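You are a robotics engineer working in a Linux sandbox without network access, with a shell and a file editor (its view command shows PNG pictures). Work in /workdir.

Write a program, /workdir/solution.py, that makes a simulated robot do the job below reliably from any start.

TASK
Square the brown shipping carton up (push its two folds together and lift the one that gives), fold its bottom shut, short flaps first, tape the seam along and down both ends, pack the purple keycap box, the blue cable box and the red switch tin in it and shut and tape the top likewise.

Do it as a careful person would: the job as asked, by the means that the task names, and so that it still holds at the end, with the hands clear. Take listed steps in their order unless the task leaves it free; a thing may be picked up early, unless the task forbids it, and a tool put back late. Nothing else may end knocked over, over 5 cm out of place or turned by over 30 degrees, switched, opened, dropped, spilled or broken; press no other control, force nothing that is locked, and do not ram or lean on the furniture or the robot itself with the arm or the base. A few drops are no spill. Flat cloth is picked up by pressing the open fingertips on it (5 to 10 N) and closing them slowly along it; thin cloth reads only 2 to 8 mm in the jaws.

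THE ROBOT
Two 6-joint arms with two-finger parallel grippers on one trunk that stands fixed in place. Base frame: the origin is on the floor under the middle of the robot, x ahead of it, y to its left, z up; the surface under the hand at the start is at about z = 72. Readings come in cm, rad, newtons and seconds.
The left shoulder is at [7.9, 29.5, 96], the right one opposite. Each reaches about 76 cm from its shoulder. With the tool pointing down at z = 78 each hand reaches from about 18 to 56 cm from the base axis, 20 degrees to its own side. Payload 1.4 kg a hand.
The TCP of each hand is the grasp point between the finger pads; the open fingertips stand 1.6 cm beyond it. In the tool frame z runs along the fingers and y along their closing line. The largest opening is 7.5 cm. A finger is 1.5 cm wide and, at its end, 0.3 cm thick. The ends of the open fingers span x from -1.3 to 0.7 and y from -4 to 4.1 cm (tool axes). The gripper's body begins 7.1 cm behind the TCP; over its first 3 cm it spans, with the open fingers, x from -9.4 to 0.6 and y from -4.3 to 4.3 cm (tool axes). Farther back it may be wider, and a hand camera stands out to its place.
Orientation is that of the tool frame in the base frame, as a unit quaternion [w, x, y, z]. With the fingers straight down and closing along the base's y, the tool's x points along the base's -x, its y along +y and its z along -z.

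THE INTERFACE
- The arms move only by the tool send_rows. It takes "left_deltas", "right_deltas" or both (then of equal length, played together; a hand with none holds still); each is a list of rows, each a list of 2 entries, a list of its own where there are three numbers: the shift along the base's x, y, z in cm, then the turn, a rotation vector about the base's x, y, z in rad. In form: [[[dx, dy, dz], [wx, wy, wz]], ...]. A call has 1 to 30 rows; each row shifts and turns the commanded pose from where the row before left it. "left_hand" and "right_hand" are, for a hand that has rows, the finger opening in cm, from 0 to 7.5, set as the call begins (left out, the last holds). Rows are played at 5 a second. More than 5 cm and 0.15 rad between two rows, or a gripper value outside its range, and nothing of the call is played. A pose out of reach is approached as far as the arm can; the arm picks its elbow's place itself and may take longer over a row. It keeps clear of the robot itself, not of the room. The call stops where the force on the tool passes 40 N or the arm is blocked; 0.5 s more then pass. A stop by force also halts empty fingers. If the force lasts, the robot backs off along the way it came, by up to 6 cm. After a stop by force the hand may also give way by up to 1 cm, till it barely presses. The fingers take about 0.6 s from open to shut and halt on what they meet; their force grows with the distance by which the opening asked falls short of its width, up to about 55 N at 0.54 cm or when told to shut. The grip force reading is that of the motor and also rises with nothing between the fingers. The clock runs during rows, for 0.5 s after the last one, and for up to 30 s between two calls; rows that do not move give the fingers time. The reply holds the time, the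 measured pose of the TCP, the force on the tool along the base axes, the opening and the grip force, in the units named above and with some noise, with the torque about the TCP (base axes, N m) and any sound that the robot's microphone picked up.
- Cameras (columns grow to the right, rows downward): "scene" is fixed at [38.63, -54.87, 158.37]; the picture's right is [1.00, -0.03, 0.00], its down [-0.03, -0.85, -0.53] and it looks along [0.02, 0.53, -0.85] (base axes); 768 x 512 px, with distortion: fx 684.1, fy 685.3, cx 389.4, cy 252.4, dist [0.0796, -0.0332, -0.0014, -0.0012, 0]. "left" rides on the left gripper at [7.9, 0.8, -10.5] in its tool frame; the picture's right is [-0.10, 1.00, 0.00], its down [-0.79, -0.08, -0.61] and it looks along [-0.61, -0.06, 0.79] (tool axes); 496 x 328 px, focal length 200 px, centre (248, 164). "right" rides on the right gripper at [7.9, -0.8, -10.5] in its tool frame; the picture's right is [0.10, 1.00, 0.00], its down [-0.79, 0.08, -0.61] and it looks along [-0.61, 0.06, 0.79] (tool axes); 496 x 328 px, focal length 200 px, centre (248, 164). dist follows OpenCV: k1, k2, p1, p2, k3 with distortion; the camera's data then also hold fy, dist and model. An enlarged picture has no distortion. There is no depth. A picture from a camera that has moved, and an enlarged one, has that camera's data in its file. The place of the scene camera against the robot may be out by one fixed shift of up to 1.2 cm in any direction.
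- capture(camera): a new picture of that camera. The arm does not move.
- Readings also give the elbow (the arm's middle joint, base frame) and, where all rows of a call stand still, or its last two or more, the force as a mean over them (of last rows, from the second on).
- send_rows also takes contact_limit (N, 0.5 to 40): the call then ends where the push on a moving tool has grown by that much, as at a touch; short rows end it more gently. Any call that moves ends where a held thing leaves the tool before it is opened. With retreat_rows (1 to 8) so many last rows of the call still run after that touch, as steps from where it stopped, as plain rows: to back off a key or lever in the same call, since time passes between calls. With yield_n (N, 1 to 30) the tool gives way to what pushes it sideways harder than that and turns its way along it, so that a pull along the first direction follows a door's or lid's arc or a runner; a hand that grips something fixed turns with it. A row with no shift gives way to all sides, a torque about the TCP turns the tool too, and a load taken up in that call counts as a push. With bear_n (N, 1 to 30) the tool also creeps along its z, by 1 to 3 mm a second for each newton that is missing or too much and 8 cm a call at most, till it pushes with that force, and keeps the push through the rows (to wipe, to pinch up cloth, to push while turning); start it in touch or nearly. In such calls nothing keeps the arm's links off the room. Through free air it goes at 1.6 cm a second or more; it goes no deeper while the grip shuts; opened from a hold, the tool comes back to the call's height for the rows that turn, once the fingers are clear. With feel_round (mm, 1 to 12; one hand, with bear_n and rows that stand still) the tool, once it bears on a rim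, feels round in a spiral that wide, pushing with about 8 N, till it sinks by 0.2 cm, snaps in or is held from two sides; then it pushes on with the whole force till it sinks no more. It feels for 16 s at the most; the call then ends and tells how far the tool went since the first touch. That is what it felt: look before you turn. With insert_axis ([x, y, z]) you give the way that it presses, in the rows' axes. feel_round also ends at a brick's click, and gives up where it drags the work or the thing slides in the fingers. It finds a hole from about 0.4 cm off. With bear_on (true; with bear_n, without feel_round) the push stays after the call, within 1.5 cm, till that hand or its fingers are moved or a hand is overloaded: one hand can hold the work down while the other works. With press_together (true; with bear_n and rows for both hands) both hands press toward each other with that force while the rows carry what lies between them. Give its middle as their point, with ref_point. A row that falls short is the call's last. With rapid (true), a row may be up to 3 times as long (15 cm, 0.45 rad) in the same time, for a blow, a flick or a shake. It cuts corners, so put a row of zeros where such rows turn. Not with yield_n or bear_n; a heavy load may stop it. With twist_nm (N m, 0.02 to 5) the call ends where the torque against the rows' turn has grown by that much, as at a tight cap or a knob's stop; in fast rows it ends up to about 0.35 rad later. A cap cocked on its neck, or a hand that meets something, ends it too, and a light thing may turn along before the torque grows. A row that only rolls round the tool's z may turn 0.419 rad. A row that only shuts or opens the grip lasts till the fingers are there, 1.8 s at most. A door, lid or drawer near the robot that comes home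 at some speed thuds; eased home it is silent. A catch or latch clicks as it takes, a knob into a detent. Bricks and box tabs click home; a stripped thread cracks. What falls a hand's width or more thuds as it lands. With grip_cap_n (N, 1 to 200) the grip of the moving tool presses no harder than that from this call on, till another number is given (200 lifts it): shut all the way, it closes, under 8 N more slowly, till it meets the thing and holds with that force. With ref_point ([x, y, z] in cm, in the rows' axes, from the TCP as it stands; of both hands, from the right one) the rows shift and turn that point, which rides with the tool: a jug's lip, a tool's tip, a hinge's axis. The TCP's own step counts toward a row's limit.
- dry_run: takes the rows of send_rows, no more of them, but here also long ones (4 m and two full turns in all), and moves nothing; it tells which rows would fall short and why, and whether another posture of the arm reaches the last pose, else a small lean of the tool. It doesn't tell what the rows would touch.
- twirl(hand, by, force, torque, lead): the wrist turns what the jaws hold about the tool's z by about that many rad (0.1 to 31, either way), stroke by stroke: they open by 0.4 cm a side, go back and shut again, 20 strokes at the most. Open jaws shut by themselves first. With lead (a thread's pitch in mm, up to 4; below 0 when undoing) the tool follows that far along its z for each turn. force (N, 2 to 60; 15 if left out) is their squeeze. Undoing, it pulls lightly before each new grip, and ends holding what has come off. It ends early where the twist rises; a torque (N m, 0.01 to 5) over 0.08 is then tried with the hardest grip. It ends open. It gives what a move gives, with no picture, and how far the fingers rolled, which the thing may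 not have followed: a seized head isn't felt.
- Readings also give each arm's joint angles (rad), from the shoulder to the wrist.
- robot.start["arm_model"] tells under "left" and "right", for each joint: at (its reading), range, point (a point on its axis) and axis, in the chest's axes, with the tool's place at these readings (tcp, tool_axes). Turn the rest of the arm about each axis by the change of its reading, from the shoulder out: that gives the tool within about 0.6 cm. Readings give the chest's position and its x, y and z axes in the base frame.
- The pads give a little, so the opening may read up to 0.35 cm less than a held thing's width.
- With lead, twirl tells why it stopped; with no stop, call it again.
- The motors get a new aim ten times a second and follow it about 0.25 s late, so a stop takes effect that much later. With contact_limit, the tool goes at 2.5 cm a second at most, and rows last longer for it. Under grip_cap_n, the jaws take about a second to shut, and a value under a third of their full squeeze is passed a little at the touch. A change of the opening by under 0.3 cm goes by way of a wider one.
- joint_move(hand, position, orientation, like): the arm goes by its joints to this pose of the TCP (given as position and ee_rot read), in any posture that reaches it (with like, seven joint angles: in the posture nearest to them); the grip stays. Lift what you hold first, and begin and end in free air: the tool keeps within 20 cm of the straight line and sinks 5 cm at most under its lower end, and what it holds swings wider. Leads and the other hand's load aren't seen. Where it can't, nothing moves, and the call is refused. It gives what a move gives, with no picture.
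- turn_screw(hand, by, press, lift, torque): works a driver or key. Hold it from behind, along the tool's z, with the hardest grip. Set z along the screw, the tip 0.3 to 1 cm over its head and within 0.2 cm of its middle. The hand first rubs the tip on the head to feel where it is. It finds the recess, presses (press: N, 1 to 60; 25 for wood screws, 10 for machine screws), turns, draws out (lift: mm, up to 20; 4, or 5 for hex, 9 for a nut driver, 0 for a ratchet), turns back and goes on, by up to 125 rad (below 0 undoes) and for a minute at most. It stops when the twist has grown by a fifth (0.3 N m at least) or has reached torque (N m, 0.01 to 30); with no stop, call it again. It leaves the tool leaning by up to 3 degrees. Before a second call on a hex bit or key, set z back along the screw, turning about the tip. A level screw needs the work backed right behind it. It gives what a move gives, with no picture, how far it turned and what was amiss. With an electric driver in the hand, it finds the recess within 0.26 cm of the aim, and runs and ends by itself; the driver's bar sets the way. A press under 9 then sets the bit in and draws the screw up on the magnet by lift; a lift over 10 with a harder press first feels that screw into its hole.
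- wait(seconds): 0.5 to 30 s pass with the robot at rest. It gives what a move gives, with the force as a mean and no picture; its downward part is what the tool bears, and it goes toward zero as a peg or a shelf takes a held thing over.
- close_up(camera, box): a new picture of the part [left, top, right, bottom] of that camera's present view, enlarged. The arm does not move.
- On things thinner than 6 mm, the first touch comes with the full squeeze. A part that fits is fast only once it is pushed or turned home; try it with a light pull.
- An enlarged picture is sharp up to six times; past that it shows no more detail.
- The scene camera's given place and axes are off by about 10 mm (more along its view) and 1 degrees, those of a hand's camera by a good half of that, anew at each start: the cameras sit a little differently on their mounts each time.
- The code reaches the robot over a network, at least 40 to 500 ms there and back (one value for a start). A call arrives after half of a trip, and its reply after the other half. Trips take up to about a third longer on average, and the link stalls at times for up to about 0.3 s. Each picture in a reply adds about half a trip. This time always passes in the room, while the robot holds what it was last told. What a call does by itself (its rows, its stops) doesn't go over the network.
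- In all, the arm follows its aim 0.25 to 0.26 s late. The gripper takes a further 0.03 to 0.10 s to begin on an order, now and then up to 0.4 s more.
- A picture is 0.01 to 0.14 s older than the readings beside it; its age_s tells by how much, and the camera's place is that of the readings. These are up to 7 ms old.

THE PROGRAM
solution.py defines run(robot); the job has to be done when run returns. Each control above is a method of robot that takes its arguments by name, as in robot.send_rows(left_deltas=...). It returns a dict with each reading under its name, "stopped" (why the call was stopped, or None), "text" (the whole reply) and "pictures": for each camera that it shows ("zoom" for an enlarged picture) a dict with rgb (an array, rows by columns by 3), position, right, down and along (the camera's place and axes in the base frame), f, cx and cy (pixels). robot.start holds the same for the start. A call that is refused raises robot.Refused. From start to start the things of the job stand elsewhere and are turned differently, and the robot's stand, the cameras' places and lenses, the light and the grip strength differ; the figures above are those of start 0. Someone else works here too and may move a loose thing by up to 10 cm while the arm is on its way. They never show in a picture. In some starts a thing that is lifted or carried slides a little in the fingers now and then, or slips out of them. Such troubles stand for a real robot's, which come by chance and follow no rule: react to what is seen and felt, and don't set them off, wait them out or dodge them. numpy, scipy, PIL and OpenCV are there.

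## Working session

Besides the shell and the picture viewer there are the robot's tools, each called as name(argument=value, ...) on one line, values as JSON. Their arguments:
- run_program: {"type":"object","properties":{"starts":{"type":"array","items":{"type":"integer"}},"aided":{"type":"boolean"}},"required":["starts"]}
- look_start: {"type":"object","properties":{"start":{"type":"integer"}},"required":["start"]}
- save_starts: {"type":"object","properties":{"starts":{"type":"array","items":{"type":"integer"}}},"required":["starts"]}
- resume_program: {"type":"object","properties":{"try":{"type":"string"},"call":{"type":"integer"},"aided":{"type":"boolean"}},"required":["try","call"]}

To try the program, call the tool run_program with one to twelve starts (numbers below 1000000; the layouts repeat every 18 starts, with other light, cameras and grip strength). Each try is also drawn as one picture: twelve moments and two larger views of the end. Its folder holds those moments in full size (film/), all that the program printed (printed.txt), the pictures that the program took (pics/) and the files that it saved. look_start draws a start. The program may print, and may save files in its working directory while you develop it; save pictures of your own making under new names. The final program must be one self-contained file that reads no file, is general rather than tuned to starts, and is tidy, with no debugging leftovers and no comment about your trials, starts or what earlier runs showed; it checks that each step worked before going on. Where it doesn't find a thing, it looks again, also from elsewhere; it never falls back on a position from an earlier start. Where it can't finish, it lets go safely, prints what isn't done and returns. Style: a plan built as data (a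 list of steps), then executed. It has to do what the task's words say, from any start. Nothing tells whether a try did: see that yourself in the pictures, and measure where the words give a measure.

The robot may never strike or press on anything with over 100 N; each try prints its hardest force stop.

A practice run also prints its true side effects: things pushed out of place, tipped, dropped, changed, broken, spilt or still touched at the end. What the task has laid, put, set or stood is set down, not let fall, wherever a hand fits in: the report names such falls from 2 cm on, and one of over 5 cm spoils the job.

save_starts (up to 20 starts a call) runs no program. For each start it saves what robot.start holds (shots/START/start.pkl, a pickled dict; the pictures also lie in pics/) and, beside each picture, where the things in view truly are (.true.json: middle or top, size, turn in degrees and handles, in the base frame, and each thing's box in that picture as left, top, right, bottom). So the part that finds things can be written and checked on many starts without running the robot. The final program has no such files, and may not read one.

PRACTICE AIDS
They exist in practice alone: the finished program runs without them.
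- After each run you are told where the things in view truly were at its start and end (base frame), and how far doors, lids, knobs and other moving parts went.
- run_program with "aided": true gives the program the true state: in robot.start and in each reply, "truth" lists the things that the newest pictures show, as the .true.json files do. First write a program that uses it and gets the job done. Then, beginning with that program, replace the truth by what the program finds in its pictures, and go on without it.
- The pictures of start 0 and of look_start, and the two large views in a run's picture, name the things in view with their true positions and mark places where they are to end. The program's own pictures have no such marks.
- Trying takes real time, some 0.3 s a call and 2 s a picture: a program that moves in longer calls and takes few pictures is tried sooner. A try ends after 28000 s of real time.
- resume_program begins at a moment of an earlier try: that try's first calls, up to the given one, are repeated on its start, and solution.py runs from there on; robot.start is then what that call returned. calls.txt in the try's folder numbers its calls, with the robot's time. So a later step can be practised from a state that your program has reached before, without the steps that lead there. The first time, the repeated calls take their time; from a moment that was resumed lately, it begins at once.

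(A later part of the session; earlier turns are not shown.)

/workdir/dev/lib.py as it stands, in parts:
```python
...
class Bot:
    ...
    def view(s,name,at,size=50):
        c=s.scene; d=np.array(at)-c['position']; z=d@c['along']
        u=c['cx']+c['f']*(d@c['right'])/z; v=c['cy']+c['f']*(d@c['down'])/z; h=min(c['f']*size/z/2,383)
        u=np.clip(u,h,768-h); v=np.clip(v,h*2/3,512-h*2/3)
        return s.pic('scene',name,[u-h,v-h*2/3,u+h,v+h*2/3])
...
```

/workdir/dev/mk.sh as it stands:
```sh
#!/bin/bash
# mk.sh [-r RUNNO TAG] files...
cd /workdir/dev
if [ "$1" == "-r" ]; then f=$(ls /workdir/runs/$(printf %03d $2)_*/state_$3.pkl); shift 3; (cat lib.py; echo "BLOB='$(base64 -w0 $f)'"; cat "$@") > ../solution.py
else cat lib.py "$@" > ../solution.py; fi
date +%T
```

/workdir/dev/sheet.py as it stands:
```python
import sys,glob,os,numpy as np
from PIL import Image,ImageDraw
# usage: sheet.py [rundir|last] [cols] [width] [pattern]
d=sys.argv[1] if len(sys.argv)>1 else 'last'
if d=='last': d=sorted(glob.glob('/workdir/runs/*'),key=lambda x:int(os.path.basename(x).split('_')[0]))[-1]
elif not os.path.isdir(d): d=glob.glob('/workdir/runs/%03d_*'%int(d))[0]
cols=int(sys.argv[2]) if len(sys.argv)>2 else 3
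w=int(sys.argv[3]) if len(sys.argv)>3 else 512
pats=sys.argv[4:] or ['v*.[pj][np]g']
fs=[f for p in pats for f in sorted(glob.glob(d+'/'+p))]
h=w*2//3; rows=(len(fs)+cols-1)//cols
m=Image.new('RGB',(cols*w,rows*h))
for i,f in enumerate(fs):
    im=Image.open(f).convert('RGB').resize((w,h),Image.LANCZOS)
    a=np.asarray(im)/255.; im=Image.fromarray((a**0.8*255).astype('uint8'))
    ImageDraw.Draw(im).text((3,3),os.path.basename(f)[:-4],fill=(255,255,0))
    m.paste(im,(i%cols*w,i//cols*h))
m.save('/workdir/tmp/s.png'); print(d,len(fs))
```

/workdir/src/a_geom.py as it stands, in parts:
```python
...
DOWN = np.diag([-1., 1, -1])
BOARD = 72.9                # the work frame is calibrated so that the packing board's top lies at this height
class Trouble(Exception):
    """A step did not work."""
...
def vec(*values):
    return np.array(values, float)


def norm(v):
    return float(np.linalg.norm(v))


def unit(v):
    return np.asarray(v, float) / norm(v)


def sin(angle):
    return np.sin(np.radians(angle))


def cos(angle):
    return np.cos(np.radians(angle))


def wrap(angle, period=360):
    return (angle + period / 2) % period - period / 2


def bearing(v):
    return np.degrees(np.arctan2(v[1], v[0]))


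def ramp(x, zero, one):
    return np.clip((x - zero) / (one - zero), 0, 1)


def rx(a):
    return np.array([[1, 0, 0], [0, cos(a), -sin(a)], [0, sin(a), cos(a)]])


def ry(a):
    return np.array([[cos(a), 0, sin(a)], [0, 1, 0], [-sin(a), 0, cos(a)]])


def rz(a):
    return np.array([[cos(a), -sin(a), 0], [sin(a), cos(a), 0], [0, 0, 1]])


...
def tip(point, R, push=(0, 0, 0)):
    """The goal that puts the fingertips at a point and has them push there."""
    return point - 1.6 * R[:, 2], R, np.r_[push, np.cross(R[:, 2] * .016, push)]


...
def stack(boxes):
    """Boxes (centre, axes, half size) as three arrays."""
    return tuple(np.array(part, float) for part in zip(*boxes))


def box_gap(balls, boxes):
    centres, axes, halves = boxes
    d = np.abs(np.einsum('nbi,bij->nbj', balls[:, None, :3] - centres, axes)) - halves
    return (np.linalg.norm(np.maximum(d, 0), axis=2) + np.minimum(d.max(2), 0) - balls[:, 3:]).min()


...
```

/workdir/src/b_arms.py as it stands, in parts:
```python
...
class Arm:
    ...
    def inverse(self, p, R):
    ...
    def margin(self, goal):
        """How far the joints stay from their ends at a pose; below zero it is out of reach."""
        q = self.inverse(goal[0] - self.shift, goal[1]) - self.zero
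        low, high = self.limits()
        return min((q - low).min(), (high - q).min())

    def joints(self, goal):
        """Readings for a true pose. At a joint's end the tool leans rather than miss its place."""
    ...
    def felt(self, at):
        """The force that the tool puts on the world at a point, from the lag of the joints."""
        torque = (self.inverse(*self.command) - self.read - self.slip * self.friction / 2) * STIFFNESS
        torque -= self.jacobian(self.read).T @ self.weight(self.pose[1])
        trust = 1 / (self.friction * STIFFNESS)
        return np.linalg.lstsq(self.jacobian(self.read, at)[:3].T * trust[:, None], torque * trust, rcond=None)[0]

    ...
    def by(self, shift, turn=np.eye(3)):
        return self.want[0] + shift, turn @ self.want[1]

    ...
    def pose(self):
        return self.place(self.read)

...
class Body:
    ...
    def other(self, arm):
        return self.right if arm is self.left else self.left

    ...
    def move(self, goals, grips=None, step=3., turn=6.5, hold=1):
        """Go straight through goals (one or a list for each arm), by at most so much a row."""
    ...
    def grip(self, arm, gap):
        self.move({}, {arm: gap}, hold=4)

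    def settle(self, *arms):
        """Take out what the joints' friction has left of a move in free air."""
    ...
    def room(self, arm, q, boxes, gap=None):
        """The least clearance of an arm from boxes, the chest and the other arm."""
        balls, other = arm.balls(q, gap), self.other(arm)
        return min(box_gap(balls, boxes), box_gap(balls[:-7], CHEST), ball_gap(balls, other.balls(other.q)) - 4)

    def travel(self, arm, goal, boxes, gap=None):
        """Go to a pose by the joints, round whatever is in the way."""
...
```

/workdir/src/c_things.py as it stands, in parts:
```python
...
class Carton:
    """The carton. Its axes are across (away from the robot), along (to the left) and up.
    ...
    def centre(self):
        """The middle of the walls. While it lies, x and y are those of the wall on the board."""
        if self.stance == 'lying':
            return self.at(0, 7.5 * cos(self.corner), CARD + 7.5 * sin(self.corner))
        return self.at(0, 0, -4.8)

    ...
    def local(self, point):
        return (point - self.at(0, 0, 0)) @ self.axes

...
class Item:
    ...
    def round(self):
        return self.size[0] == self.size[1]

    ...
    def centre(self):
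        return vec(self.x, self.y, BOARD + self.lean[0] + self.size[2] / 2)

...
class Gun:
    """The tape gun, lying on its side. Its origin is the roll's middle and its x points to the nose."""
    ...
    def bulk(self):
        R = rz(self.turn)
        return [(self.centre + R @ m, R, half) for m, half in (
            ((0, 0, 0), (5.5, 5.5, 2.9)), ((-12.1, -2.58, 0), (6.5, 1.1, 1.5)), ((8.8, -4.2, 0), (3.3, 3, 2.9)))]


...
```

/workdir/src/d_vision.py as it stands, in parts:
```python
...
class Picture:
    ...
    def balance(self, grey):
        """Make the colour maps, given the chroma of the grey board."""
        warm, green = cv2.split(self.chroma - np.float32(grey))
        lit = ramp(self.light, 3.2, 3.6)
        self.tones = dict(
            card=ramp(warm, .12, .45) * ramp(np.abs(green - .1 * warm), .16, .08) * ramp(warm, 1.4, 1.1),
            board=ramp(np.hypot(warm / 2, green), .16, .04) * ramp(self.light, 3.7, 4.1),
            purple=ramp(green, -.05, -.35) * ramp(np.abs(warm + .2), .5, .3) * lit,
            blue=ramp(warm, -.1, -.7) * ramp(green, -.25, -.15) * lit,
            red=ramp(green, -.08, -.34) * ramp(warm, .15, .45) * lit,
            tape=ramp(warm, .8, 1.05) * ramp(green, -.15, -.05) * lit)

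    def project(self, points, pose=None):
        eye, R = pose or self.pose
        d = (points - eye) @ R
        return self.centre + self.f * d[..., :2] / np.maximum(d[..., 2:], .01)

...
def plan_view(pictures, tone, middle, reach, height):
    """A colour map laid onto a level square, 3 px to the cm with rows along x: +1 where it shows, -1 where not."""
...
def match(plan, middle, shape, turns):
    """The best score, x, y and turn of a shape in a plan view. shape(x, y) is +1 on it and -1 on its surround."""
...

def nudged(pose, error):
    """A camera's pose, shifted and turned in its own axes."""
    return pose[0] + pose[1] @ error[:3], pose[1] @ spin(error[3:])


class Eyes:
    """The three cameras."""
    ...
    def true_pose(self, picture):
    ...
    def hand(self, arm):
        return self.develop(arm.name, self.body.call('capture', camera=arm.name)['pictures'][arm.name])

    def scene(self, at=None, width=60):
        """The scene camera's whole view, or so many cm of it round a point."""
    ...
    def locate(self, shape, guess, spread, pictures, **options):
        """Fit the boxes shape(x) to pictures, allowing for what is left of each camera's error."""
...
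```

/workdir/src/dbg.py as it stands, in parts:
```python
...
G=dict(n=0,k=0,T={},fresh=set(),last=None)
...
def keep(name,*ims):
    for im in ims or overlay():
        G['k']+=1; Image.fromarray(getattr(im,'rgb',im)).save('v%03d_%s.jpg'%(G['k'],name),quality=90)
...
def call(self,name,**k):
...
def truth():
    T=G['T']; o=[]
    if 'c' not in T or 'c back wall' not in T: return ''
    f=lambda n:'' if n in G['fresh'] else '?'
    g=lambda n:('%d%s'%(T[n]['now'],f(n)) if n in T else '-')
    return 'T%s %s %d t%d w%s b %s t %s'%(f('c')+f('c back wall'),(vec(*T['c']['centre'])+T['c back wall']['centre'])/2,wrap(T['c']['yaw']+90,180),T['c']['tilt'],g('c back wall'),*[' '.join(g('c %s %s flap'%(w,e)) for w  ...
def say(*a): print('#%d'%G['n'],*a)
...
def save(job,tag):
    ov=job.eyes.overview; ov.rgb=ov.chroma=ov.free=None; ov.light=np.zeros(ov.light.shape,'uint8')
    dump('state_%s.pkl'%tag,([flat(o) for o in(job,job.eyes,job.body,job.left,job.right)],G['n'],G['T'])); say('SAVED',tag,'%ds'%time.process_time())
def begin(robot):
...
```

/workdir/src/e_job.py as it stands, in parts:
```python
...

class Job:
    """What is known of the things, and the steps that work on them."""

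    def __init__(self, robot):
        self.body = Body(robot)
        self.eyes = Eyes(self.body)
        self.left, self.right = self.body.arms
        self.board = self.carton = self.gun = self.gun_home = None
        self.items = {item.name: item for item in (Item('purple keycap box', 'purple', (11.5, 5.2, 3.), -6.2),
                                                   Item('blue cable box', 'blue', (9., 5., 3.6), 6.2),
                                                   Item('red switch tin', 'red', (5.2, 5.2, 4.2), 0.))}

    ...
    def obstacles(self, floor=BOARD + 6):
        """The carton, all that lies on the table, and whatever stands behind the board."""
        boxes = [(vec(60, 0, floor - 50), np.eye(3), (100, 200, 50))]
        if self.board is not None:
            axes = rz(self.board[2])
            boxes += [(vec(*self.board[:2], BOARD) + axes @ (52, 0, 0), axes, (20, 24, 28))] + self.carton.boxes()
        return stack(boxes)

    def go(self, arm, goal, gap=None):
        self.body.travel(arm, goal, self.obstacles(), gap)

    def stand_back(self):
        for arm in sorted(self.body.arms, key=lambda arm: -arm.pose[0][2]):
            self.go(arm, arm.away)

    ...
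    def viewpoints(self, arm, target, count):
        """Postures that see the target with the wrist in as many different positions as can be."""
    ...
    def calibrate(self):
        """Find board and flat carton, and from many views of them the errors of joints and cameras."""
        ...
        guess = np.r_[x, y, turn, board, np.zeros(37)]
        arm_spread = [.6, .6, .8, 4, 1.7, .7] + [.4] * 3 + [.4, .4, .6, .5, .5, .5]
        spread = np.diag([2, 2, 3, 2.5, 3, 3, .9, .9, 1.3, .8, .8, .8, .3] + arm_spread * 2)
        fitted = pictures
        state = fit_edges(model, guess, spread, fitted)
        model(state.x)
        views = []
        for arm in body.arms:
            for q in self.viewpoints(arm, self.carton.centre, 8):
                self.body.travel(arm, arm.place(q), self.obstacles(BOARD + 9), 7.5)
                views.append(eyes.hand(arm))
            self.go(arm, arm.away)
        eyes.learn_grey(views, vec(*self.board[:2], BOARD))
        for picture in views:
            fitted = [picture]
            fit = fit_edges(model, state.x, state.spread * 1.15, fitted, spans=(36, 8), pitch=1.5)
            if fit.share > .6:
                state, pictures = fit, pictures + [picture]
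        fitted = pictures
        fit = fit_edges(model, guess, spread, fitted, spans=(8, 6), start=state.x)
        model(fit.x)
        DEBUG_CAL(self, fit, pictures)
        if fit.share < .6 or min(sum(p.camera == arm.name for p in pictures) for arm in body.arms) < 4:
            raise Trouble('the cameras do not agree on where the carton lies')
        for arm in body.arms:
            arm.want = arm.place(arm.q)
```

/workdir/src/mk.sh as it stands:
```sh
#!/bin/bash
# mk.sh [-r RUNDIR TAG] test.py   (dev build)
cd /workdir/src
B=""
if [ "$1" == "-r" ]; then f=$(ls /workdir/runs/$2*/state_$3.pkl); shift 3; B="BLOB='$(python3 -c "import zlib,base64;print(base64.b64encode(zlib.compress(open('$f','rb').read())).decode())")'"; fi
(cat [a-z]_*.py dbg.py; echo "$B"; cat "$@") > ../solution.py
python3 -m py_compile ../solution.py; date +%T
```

```bash
cd /workdir/src; python3 - <<'E'
import re
s=open('e_job.py').read()
s=s.replace("""            for q in self.viewpoints(arm, self.carton.centre, 8):
                self.body.travel(arm, arm.place(q), self.obstacles(BOARD + 9), 7.5)
                views.append(eyes.hand(arm))
""","""            lags = [arm.friction]
            for q in self.viewpoints(arm, self.carton.centre, 8):
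                self.body.travel(arm, arm.place(q), self.obstacles(BOARD + 9), 7.5)
                lags.append((arm.inverse(*arm.command) - arm.read) * arm.slip)
                views.append(eyes.hand(arm))
            arm.friction = np.clip(np.mean(lags, axis=0), .003, .03)
""")
s=s.replace("""            arm.want = arm.place(arm.q)
""","""            arm.want = arm.place(arm.q)
        for picture in pictures:
            picture.pose = eyes.true_pose(picture)
        self.bare = cv2.medianBlur(plan_view(pictures, 'bare', SHELF, 30, BOARD - .5), 5)
""")
s=s.replace("self.gun_home = None","self.gun_home = self.bare = None")
s=s.replace("class Job:","""SHELF = vec(38, 28, BOARD)          # round here the things to pack wait, clear of the work on the carton
FOLD_AT = 43, -10, 6                # x, y and turn of the carton for folding its flaps
PACK_AT = 39.5, -4, -4              # the same for packing


class Job:""")
open('e_job.py','w').write(s)
s=open('d_vision.py').read()
s=s.replace("""            tape=ramp(warm, .8, 1.05) * ramp(green, -.15, -.05) * lit)
""","""            tape=ramp(warm, .8, 1.05) * ramp(green, -.15, -.05) * lit,
            bare=ramp(np.abs(warm - .3 * green), .2, .1) * ramp(green, -.1, -.05) * lit)
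""")
s=s.replace("""def nudged(""",'''def blobs(plan, middle, area):
    """x, y and turn of the patches in a plan view that are of about an area."""
    mask = cv2.morphologyEx((plan > 0).astype('uint8'), cv2.MORPH_CLOSE, np.ones((5, 5)))
    found = []
    for contour in cv2.findContours(mask, cv2.RETR_EXTERNAL, cv2.CHAIN_APPROX_SIMPLE)[0]:
        if .25 < cv2.contourArea(cv2.convexHull(contour)) / 9 / area < 2.8:
            corners = cv2.boxPoints(cv2.minAreaRect(contour))[:, ::-1]
            side = max(np.diff(corners[:3], axis=0), key=norm)
            found.append((*(middle[:2] + (corners.mean(0) - len(plan) // 2) / 3), bearing(side)))
    return found


def nudged(''')
open('d_vision.py','w').write(s)
E
cat > f_see.py <<'E'
    # ---- finding things

    def pictures(self, point, width):
        """Pictures of the cameras that have a point in view."""
        def shows(arm):
            p, R = arm.pose
            way = (point - p) @ R - Eyes.LENS
            return norm(way) < 50 and unit(way) @ Eyes.SIGHT > .6
        return [self.eyes.scene(point, width)] + [self.eyes.hand(arm) for arm in self.body.arms if shows(arm)]

    def spot(self, thing, pictures, middle, reach):
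        """Look for an item or the gun round a place in these pictures; tells whether it is there."""
        plan = plan_view(pictures, thing.tone, middle, reach, BOARD + (4.5 if thing is self.gun else 2.5))
        if thing is self.gun:
            places = [match(plan, middle, gun_shape, range(0, 360, 6))[1:]]
        else:
            places = [place for place in blobs(plan, middle, thing.size[0] * thing.size[1])
                      if box_gap(np.array([[*place[:2], BOARD + 3, 0]]), stack(self.gun.bulk())) > 2]
        if thing.x is not None:
            places.insert(0, (thing.x, thing.y, thing.turn))

        def shape(x):
            return replace(thing, x=x[0], y=x[1], turn=x[2], lean=x[3:]).boxes()
        fits = [self.eyes.locate(shape, np.r_[place, 0, 0, 0], (1, 1, 7, .4, 1, 1), pictures,
                                 tone=thing.tone, spans=(28, 7), pitch=.5) for place in places]
        best = max(fits, key=lambda fit: fit.share * min(fit.count, 40), default=None)
        DEBUG_SPOT(thing, best)
        if best is None or best.share < .6 or best.count < 20:
            return False
        (thing.x, thing.y, thing.turn), thing.lean = best.x[:3], best.x[3:]
        return True

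    def peer(self, arm, point):
        """A hand's picture of a point from high up, on the arm's own side of it."""
        out = point - arm.base
        R = rz(bearing(out)) @ ry(-np.clip((norm(out[:2]) - 45) * 1.2, -10, 30)) @ DOWN
        self.go(arm, (point - R @ (Eyes.SIGHT * 34 + Eyes.LENS), R), 7.5)
        return self.eyes.hand(arm)

    def find(self, thing):
        """Locate an item or the gun: where it was last seen, else all over the board. Gives how far it had moved."""
        known = thing.x is not None
        last = thing.centre if known else vec(*self.board[:2], BOARD) + Y * (-28 if thing is self.gun else 28)
        if not (known and self.spot(thing, self.pictures(last, 60), last, 24)):
            arm = self.right if thing is self.gun else self.left
            for point in last, last + X * 8, last - X * 8, last - Y * arm.sign * 20, last - Y * arm.sign * 35:
                if self.spot(thing, [self.peer(arm, point), self.eyes.scene()], point, 32):
                    break
            else:
                raise Trouble(f'the {thing.name} is not to be seen')
        return norm(thing.centre - last)

    def survey(self):
        """Find the gun and the things to pack."""
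        self.gun = Gun(None, None, 0)
        self.find(self.gun)
        self.go(self.right, self.right.away)
        middle = vec(*self.board[:2], BOARD) + Y * 30
        pictures = [self.eyes.scene(middle, 80), self.peer(self.left, middle)]
        for item in self.items.values():
            if not self.spot(item, pictures, middle, 32):
                self.find(item)

    def silhouette_search(self, picture):
        """The place and turn, far round the last known ones, at which the carton best covers the brown in a picture."""
        carton = self.carton
        brown = cv2.resize((picture.tones['card'] - .5) * picture.free, None, fx=.2, fy=.2, interpolation=cv2.INTER_AREA)
        signs = np.mgrid[-1:2:2, -1:2:2, -1:2:2].reshape(3, -1).T
        origin = vec(carton.x, carton.y, 0)
        corners = np.vstack([centre + (signs * half) @ axes.T for centre, axes, half in carton.boxes()]) - origin

        def cover(change):
            mask = np.zeros_like(brown)
            pixels = picture.project(corners @ rz(change[2]).T + origin + (*change[:2], 0)) / 5
            cv2.fillConvexPoly(mask, cv2.convexHull(np.rint(pixels).astype('int32')), 1)
            return (mask * brown).sum()
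        return max(np.mgrid[-14:15:2, -14:15:2, -36:37:12].reshape(3, -1).T, key=cover) + (carton.x, carton.y, carton.turn)

    def see_carton(self, flaps=0., corner=1.5, tilt=.3):
        """Locate the carton, with so much doubt about the angles of flaps and corner. Gives how far it had moved."""
        carton, before = self.carton, self.carton.centre
        spread = np.r_[1.2, 1.2, 5, corner, np.broadcast_to(flaps, 4) + 1.5, .1 + tilt / 6, tilt, tilt]

        def shaped(x):
            return replace(carton, x=x[0], y=x[1], turn=x[2], corner=x[3], flaps=x[4:8], lean=x[8:])

        def fit_from(place):
            return self.eyes.locate(lambda x: shaped(x).boxes(), np.r_[place, carton.corner, carton.flaps, 0, 0, 0],
                                    spread, pictures)
        for attempt in range(3):
            if attempt == 2:
                self.stand_back()
            pictures = self.pictures(before, 90 if attempt else 62)
            fit = fit_from(self.silhouette_search(pictures[0]) if attempt else (carton.x, carton.y, carton.turn))
            DEBUG_CARTON(shaped(fit.x), fit, pictures)
            if fit.share > .7 and fit.count > 30:
                self.carton = shaped(fit.x)
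                return norm(self.carton.centre - before) + abs(self.carton.turn - carton.turn) / 6
        raise Trouble('the carton is not as it should be')

    def approach(self, look, hovers, gap):
        """Bring the hands to hovers() and look again, until the thing has stayed where it was."""
        for _ in range(4):
            for arm, goal in hovers().items():
                self.go(arm, goal, gap)
            if look() < 1.5:
                return
        raise Trouble('the thing does not stay where it is')

E
cat > g_items.py <<'E'
    # ---- picking and placing the things to pack

    def surroundings(self, item):
        """What a hand must not touch while it handles an item."""
        others = [box for other in self.items.values() if other is not item for box in other.boxes()]
        return stack([*zip(*self.obstacles(BOARD - .9)), *others, *self.gun.bulk()])

    def fits(self, arm, pose, boxes, gap):
        """Whether the hand can be at a pose, and come to it from above."""
        return all(arm.margin(at) > .02 and self.body.room(arm, arm.joints(at), boxes, gap) > .4
                   for at in (pose, (pose[0] + Z * 3, pose[1])))

    @staticmethod
    def holding(item, grasp):
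        """The hand's pose for a grasp: its turn, its leans along and across the item, its offset and its depth."""
        turn, along, across, offset, depth = grasp
        axes = rz(item.turn * (not item.round) + turn)
        return tip(item.centre + axes @ (-offset, 0, item.size[2] / 2 - depth), axes @ rx(across) @ ry(along) @ DOWN)[:2]

    def packing_grasps(self, item):
        """Shallow grasps near one end with the camera raised, with which the hand fits into the carton."""
        return [(turn, 8, 0, max(item.size[0] / 2 - 2.9, 0), 1.7) for turn in range(0, 360, 30 if item.round else 180)]

    def any_grasps(self, item):
        return sorted(((turn, along, across, 0, 2.2) for turn in range(0, 360, 30 if item.round else 180)
                       for along in range(-40, 31, 10) for across in (0, -8, 8, -16, 16, -24, 24, -32, 32)),
                      key=lambda grasp: abs(grasp[1]) + 6 * abs(grasp[2]))

    def usable(self, item, grasps):
        boxes = self.surroundings(item)
        return (grasp for grasp in grasps if self.fits(self.left, self.holding(item, grasp), boxes, 7.5))

    def pick(self, item, grasps):
        """Take an item with the left hand and lift it a little. Gives the grasp that was used."""
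        arm, body = self.left, self.body

        def hovers():
            nonlocal grasp
            grasp = next(self.usable(item, grasps), None)
            if grasp is None:
                raise Trouble(f'no way to take the {item.name}')
            p, R = self.holding(item, grasp)
            return {arm: (p - R[:, 2] * 7, R)}
        grasp = None
        self.approach(lambda: self.find(item), hovers, 7.5)
        p, R = self.holding(item, grasp)
        body.move({arm: (p - R[:, 2] * 3, R)}, step=1.5)
        body.settle(arm)
        body.move({arm: (p, R)}, step=1)
        body.grip(arm, 0)
        self.check_grip(arm, item.size[1], item.name)
        ball = item.size[2] / 2
        spots = np.mgrid[-1:2, -1:2:2, 0:1].reshape(3, -1).T * (vec(*item.size) / 2 - ball) @ rz(item.turn).T + item.centre
        arm.load = 1., (item.centre - p) @ R, np.c_[(spots - p) @ R, np.full(6, ball)]
        body.move({arm: (p - R[:, 2] * 6, R)}, step=1.5)
        self.check_grip(arm, item.size[1], item.name)
        return grasp

    def check_grip(self, arm, width, name):
        if not -.7 < arm.gap - width < 1.2:
            raise Trouble(f'the {name} is not in the hand')

    def shelf_places(self, item):
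        """Level, bare places clear of the work where an item can wait and be taken for packing, nearest first."""
        others = stack([box for other in self.items.values() if other is not item for box in other.boxes()])
        options = sorted(np.mgrid[26:53:2, 20:42:1.5, 0:360:90].reshape(3, -1).T,
                         key=lambda place: norm(place[:2] - (item.x, item.y)) / 3 - abs(place[0] - SHELF[0]))
        for x, y, turn in options:
            points = np.mgrid[-1:1.1:.25, -1:1.1:.5, 0:1].reshape(3, -1).T * item.size / 2 @ rz(turn).T + (x, y, BOARD)
            inside = ((22, 38) - np.abs((points[:, :2] - self.board[:2]) @ rz(self.board[2])[:2, :2])).min(1)
            cells = np.rint(((points - (x, y, 0)) * 1.3 + (x, y, 0) - SHELF)[:, :2] * 3).astype(int) + len(self.bare) // 2
            level, on_board = inside.max() < -1, np.median(inside) > 1.8
            cluttered = (self.bare[tuple(cells.T)] < 0) & (inside < -2)
            if (level or on_board) and points[:, 1].min() > 19 and cluttered.mean() < .05 \
                    and box_gap(np.c_[points + Z, np.zeros(len(points))], others) > 3.5:
                yield dict(x=x, y=y, turn=turn, lean=vec(-.9 * level, 0, 0))

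    def ready(self, item):
        """Whether an item lies clear of the work and can be taken for packing."""
        edge = min(centre[1] - np.abs(axes[1]) @ half for centre, axes, half in item.boxes())
        return edge > 17 and any(self.usable(item, self.packing_grasps(item)))

    def set_aside(self, name):
        """Move an item to where it is out of the way and can be taken for packing, unless it lies so."""
        item, arm, body = self.items[name], self.left, self.body
        if self.ready(item):
            return
        turn, along, across, offset, depth = self.pick(item, self.any_grasps(item))
        boxes, before, load = self.surroundings(item), dict(vars(item)), arm.load
        arm.load = None
        for place in self.shelf_places(replace(item)):
            vars(item).update(place)
            p, R = self.holding(item, (turn + place['turn'] * item.round, along, across / 2, offset, depth))
            if self.fits(arm, (p, R), boxes, 7.5) and arm.margin((p, R)) > .1 and self.ready(item):
                break
        else:
            vars(item).update(before)
            p, R = self.holding(item, (turn, along, across, offset, depth))
        arm.load = load
        body.travel(arm, (p + Z * 6, R), self.obstacles(BOARD + 3.5))
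        self.check_grip(arm, item.size[1], item.name)
        body.move({arm: [(p + Z * 1.5, R), (p + Z * .7, R), (p, R, -Z * 2)]}, step=1.5)
        arm.load = None
        body.grip(arm, 7.5)
        body.move({arm: (p - R[:, 2] * 8, R)})
        self.find(item)
        if not self.ready(item):
            raise Trouble(f'the {name} could not be set aside')

E
cat > h_gun.py <<'E'
    # ---- the tape gun

    def gun_grasp(self, gun, hold):
        return gun.centre + rz(gun.turn) @ Gun.GRIP, rz(gun.turn) @ hold

    def grasp_gun(self, hold):
        """Shut the right hand on the gun's handle, with this orientation in the gun's axes."""
        arm, body = self.right, self.body

        def hovers():
            p, R = self.gun_grasp(self.gun, hold)
            return {arm: (p + Z * 8, R)}
        self.approach(lambda: self.find(self.gun), hovers, 6)
        p, R = self.gun_grasp(self.gun, hold)
        body.move({arm: (p + Z * 4, R)}, step=2)
        body.move({arm: (p, R)}, step=1.2)
        body.settle(arm)
        body.grip(arm, 0)
        self.check_grip(arm, 2.1, Gun.name)

    def slide_gun(self, target):
        """Slide and turn the lying gun to another place."""
        arm, body = self.right, self.body

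        def way(hold):
            a, b = (vec(gun.x, gun.y, gun.turn) for gun in (self.gun, target))
            return [self.gun_grasp(Gun(*place), hold) for place in np.linspace(a, b, 8)]
        hold = max((ry(lean) @ DOWN for lean in (0, -10, -20)), key=lambda hold: min(.15, *map(arm.margin, way(hold))))
        self.grasp_gun(hold)
        poses = way(hold)
        body.move({arm: [(p + Z * .5, R, Z * 2) for p, R in poses] + poses[-1:]})
        self.gun = replace(target)
        body.grip(arm, 6)
        body.move({arm: arm.by(Z * 10)})
        if self.find(self.gun) > 3 or abs(wrap(self.gun.turn - target.turn)) > 12:
            raise Trouble('the tape gun did not go where it should')

    def turn_gun(self):
        """Lay the gun aside, turned so that the hand can take it with the camera toward its nose."""
        home = self.gun_home = self.gun_home or replace(self.gun)
        options = [Gun(np.clip(home.x, 38, 48), home.y - 5, turn) for turn in range(45, 100, 5)]
        self.slide_gun(max(options, key=lambda gun: min(.2, self.right.margin(self.gun_grasp(gun, TAPING_HOLD)))))

E
cat > i_square.py <<'E'
    # ---- opening the carton

    def align_flat(self):
        """Turn the flat carton between two fingertips till one fold faces each arm."""
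        body = self.body
        if abs(self.carton.turn) < 12:
            return

        def fingers(centre, turn, out, up, force):
            goals = {}
            for arm in body.arms:
                way = rz(turn)[:, 0] * arm.sign * np.sign(self.carton.turn)
                point = vec(*centre[:2], BOARD + up) + way * (12.9 + out)
                reach = point - arm.base
                R = rx(-15 * arm.sign) @ rz(bearing(reach)) @ ry(-np.clip((norm(reach[:2]) - 42) * 1.4, 0, 35)) @ DOWN
                goals[arm] = tip(point, R, -way * force)
            return goals
        self.approach(self.see_carton, lambda: fingers(self.carton.centre, self.carton.turn, 2, 8, 0), 0)
        start, end = np.r_[self.carton.centre[:2], self.carton.turn], vec(max(self.board[0] - 3, 42), self.board[1], 3)
        body.move(fingers(start, start[2], 2, .4, 0), step=1.5)
        body.settle(*body.arms)
        stages = [fingers(place, place[2], 0, .4, 5) for place in np.linspace(start, end, 14)]
        stages += [fingers(end, end[2], 1.5, .5, 0), fingers(end, end[2], 1.5, 9, 0)]
        body.move({arm: [stage[arm] for stage in stages] for arm in body.arms}, step=1)
        self.carton = Carton(*(end[:2] + rz(end[2])[:2, 1] * 7.5), end[2])
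        self.stand_back()
        self.see_carton()
        if abs(self.carton.turn) > 12:
            raise Trouble('the flat carton did not turn')

    def square(self):
        """Push the two folds together, lift the right one, and fold the tube past square so that it stays open."""
        body, left, right = self.body, self.left, self.right

        def stop(up, lean=35, push=(0, 0, 0)):
            axes = self.carton.axes
            return tip(self.carton.at(0, 11.5, up), axes @ rx(-lean) @ DOWN, axes @ push)

        def pusher(out, up, push=(0, 0, 0)):
            axes = self.carton.axes
            return tip(self.carton.at(0, -26 - out, up), axes @ DOWN, axes @ push)
        self.approach(self.see_carton, lambda: {left: stop(8), right: pusher(1.5, 8)}, 0)
        carton = self.carton
        body.move({left: stop(1.8), right: pusher(1.5, 1.8)}, step=2)
        body.settle(left, right)
        body.move({left: stop(.3, push=-Z * 3), right: pusher(1.5, 0, -Z * 3)}, step=1)
        low, floor = carton.local(left.tip)[2], carton.local(right.tip)[2]
        say('touch', low, floor)
        body.move({left: stop(low, push=-Z * 3), right: [pusher(1.5, floor + .25), pusher(0, floor + .2, Y * 4)]}, step=.5)
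        for force in 10, 18, 23, 28, 32:
            body.move({left: stop(low, push=(0, -.8 * force, -4)),
                       right: pusher(-1.6, floor + (.3 if force == 10 else 1.2), Y * force)}, step=.5, hold=2)
            span = carton.local(left.tip)[1] - carton.local(right.tip)[1]
            say(force, span.round(2), carton.local(left.tip), carton.local(right.tip), right.felt(right.tip), truth()[:40])
            if G['T']['c back wall']['now'] < 175:
                break

        def lifter(angle, force):
            spoke = vec(0, -cos(angle), sin(angle))
            fold = vec(0, -10.6, .3) + spoke * 15.4
            R = carton.axes @ ry(-min(angle, 90) / 3) @ rx(-min(angle, 100) / 3.6) @ DOWN
            push = carton.axes @ unit(unit(fold - (0, 11.5, 0)) * .8 + spoke * .2) * -force
            return tip(carton.at(*fold) + R[:, 2] * min(2, 1 + angle / 40) - R[:, 1] * .6 + push * .08, R, push)
        arc = (10, force - 3), (15, 16), (20, 13), (30, 10), (45, 7), (65, 5), (90, 3.5), (105, 3)
        body.move({left: [stop(low, 35 + angle / 6, (0, -.8 * lifter(angle, force)[2][1], -2)) for angle, force in arc],
                   right: [lifter(angle, force) for angle, force in arc]}, step=.7)
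        say(truth())
        body.move({left: left.by(vec(0, 12, 14))})
        body.move({right: [lifter(angle, 3) for angle in (112, 120, 127, 133)]}, step=.8)
        body.call('wait', seconds=15)
        say(truth())
        body.move({right: [lifter(angle, 0) for angle in (125, 115, 105, 97, 90, 82)]}, step=.8)
        body.move({right: right.by(vec(0, -2.5, 4))}, step=1)
        carton.corner = 92
        self.see_carton(corner=8)
        if abs(self.carton.corner - 90) > 20:
            raise Trouble('the carton did not open')

    def stand(self):
        """Tip the tube up by a bottom flap and stand it on its top flaps."""
        body, arm = self.body, self.right

        def hook(pivot, axes, tilt, inward, out, lean=-48):
            return tip(pivot + axes @ ry(tilt) @ (inward - 24.8, 0, 15.5 + out), axes @ ry(lean) @ rz(90) @ DOWN)

        def lying(tilt, inward, out, lower=2):
            carton = self.carton
            pivot = carton.at(12.4, 15 * cos(carton.corner), 0) + carton.axes @ ry(42) @ Z * lower
            return hook(pivot, carton.axes, tilt, inward, out)

        def standing(tilt, inward, lift=0):
            axes = rz(FOLD_AT[2])
            return hook(vec(*FOLD_AT[:2], BOARD + lift) - axes[:, 0] * 7.8, axes, tilt, inward, 0, -20)
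        self.approach(self.see_carton, lambda: {arm: lying(0, -2.5, 5)}, 4)
        body.move({arm: [lying(0, -2.5, 5), lying(0, -2.5, -3), lying(0, 2.5, -3), lying(10, 3.2, -2), lying(20, 3.8, -1.4),
                         lying(30, 4.3, -.8), lying(42, 5, 0)]}, step=1.2)
        body.move({arm: lying(42, 5, 0, 0)}, {arm: 0}, step=.6, hold=3)
        say('pinch', arm.gap, truth())
        body.move({arm: [arm.by(Z * 2), standing(70, 5, 2)]}, step=1.5)
        body.move({arm: standing(70, 5)}, step=.7)
        say('70', truth())
        body.grip(arm, 2.5)
        body.move({arm: [standing(tilt, 4) for tilt in (75, 80, 85, 90)]}, step=.8)
        body.move({arm: arm.by(vec(-1, 0, 7), ry(-10))})
        self.carton = Carton(*FOLD_AT, 'standing', self.carton.corner)
        self.see_carton(corner=5)

E
sed -i 's/^PACK_AT = .*/&\nTAPING_HOLD = ry(-20) @ rz(180) @ DOWN      # the hand in the axes of the gun while it tapes/' e_job.py
cat >> dbg.py <<'E'
def DEBUG_SPOT(thing,fit):
    t=G['T'].get(thing.name,G['T'].get('red '+thing.name,{}))
    if fit is None: say('spot',thing.name,'none'); return
    bad=fit.share<.75 or (t and norm(fit.x[:2]-vec(*t['centre'][:2])-(rz(t['yaw'])[:2,:2]@(3.25,.78) if 'gun' in thing.name else 0))>1.1)
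    if bad or G.get('v'): say('spot',thing.name[:4],fit.x,'%.2f'%fit.share,fit.count,t.get('centre'),t.get('yaw')); keep(thing.name[:4])
def DEBUG_CARTON(c,fit,pics):
    say('see',c.centre,'%d w%d'%(c.turn,c.corner),c.flaps.round(),'%.2f'%fit.share,fit.count,truth()); keep('c%d'%G['n'])
E
cat > t1.py <<'E'
def run(robot):
    job=begin(robot); G['v']=1
    job.calibrate(); job.survey(); save(job,'a')
    for n in sorted(job.items,key=lambda n:job.items[n].x): job.set_aside(n)
    save(job,'b'); job.go(job.left,job.left.away); job.turn_gun(); save(job,'c'); job.align_flat(); save(job,'d'); job.square(); save(job,'e'); job.stand(); save(job,'f')
E
./mk.sh t1.py
```

```text
03:09:12
```

run_program(starts=[0], aided=true)

```text
start 0: the program crashed; ended at 150 s after 60 calls; force stops 0; side effects: none; picture: runs/044_start0/film.png
truly, at the start (base frame, cm): brown shipping carton middle [34.6, -6.6, 73.1], turned -4.0 degrees; purple keycap box middle [26.4, 23.6, 74.4], turned -135.0 degrees; brown shipping carton inside top [34.2, -10.8, 80.7], turned -4.0 degrees; blue cable box middle [37.0, 18.3, 74.7], turned -94.0 degrees; red switch tin middle [52.0, 24.0, 75.0], turned 99.0 degrees; brown shipping carton left wall middle [31.6, -6.4, 73.7], turned to 2.0 degrees (shut 90.0, open 0.0); brown shipping carton left bottom flap middle [30.9, -14.6, 73.7], turned to 0.0 degrees (shut 90.0, open 0.0); brown shipping carton left top flap middle [32.2, 1.8, 73.7], turned to 0.0 degrees (shut 90.0, open 0.0); brown shipping carton front bottom flap middle [33.9, -15.2, 73.1], turned to 0.0 degrees (shut 90.0, open 0.0); packing board middle [36.2, -11.7, 72.4], turned -90.0 degrees; brown shipping carton front top flap middle [35.2, 2.0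, 73.1], turned to 0.0 degrees (shut 90.0, open 0.0); brown shipping carton back wall middle [49.5, -7.8, 74.0], turned to 178.0 degrees (shut 90.0, open 0.0); brown shipping carton back bottom flap middle [48.8, -16.4, 74.0], turned to 0.0 degrees (shut 90.0, open 0.0); brown shipping carton back top flap middle [50.2, 0.8, 74.0], turned to 0.0 degrees (shut 90.0, open 0.0); red tape gun middle [34.7, -40.5, 75.8], turned 5.0 degrees; folded purple t-shirt middle [29.5, 59.9, 75.1], turned -89.0 degrees
truly, at the end (base frame, cm): purple keycap box middle [26.4, 23.6, 74.4], turned -135.0 degrees; brown shipping carton inside top [34.2, -10.8, 80.7], turned -4.0 degrees; blue cable box middle [52.7, 33.4, 73.8], turned -179.0 degrees; red switch tin middle [52.0, 24.0, 75.0], turned 99.0 degrees; purple t-shirt middle [58.1, 55.1, 74.4], its own corners (two of the hem, then the upper outer ends) [[51.3, 54.0, 72.1], [53.8, 54.3, 72.2], [61.4, 50.6, 72.1], [50.6, 66.0, 72.1]], the middle of its top edge [62.7, 60.1, 72.2], 20% lying open; brown shipping carton back top flap middle [50.2, 0.8, 74.0], turned to 0.0 degrees (shut 90.0, open 0.0); brown shipping carton right top flap middle [53.1, 0.2, 73.3], turned to -0.0 degrees (shut 90.0, open 0.0); folded purple t-shirt middle [29.5, 59.9, 75.1], turned -89.0 degrees; red tape gun middle [34.7, -40.5, 75.8], turned 5.0 degrees; folded purple t-shirt middle [29.2, 60.2, 73.0], turned -91.0 degrees; brown shipping carton front top flap middle [35.2, 2.0, 73.1], turned to 0.0 degrees (shut 90.0, open 0.0); brown shipping carton left top flap middle [32.2, 1.8, 73.7], turned to 0.0 degrees (shut 90.0, open 0.0); brown shipping carton back wall middle [49.5, -7.8, 74.0], turned to 178.0 degrees (shut 90.0, open 0.0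)
truly, parts that move: brown shipping carton left wall turns from 90 (shut) to 0 (open) degrees: 2 at the start, 2 to 2 on the way, 2 at the end; brown shipping carton left bottom flap turns from 90 (shut) to 0 (open) degrees: 0 at the start, 0 to 0 on the way, 0 at the end; brown shipping carton left top flap turns from 90 (shut) to 0 (open) degrees: 0 at the start, 0 to 0 on the way, 0 at the end; brown shipping carton front bottom flap turns from 90 (shut) to 0 (open) degrees: 0 at the start, 0 to 0 on the way, 0 at the end; brown shipping carton front top flap turns from 90 (shut) to 0 (open) degrees: 0 at the start, 0 to 0 on the way, 0 at the end; brown shipping carton back wall turns from 90 (shut) to 0 (open) degrees: 178 at the start, 178 to 178 on the way, 178 at the end; brown shipping carton back bottom flap turns from 90 (shut) to 0 (open) degrees: 0 at the start, 0 to 0 on the way, 0 at the end; brown shipping carton back top flap turns from 90 (shut) to 0 (open) degrees: 0 at the start, 0 to 0 on the way, 0 at the end
cal 17 0.88 [ 41.7  -7.6  84.9  35.7 -12.2  -0.4   0.3  -0.5   0.9  -0.4  -0.4   0.3  -0.2] 
 L [ 0.6  0.3  0.7 -0.9 -1.4 -1.  -0.3 -0.2 -0.2 -0.3 -0.4 -0.2 -0.   0.7 -0.1] 
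 R [-0.9  0.1  1.9 -3.  -1.  -0.6  0.2  0.1 -0.2  0.6  0.1  0.3 -0.2  0.3 -0.4]
 sd [3.5 1.7 1.6 2.  0.5 4.1 2.9 2.7 2.1 1.  0.8 0.5 1.1 2.5 3.2]
#42 spot tape [ 37.7 -39.5   5.5  -0.7   0.    0. ] 0.95 80 [34.7, -40.5, 75.8] 5.0
#46 spot purp [26.  23.5 44.6 -0.1 -0.5 -0.1] 0.98 107 [26.4, 23.6, 74.4] -135.0
#46 spot blue [36.7 18.3 85.5 -0.3  0.1 -0.6] 1.00 108 [37.0, 18.3, 74.7] -94.0
#46 spot red  [52.  24.2 81.9 -0.6  0.1  0.1] 1.00 59 [52.0, 24.0, 75.0] 99.0
#46 SAVED a 8s
#49 spot blue [36.7 18.3 85.6 -0.3 -0.2 -0. ] 0.97 107 [37.0, 18.3, 74.7] -94.0
#60 spot blue [52.6 33.1  0.6 -0.9 -0.5  0.1] 0.93 115 [52.7, 33.4, 73.8] -179.0
Traceback (most recent call last):
  File "solution.py", line 1407, in run
    for n in sorted(job.items,key=lambda n:job.items[n].x): job.set_aside(n)
                                                            ~~~~~~~~~~~~~^^^
  File "solution.py", line 1188, in set_aside
    raise Trouble(f'the {name} could not be set aside')
<run_path>.Trouble: the blue cable box could not be set aside
```

```bash
cd /workdir/dev; python3 sheet.py last 2 700 'v*tape.jpg' 'v*red*.jpg' 'v015*'
```

```text
/workdir/runs/044_start0 5
```

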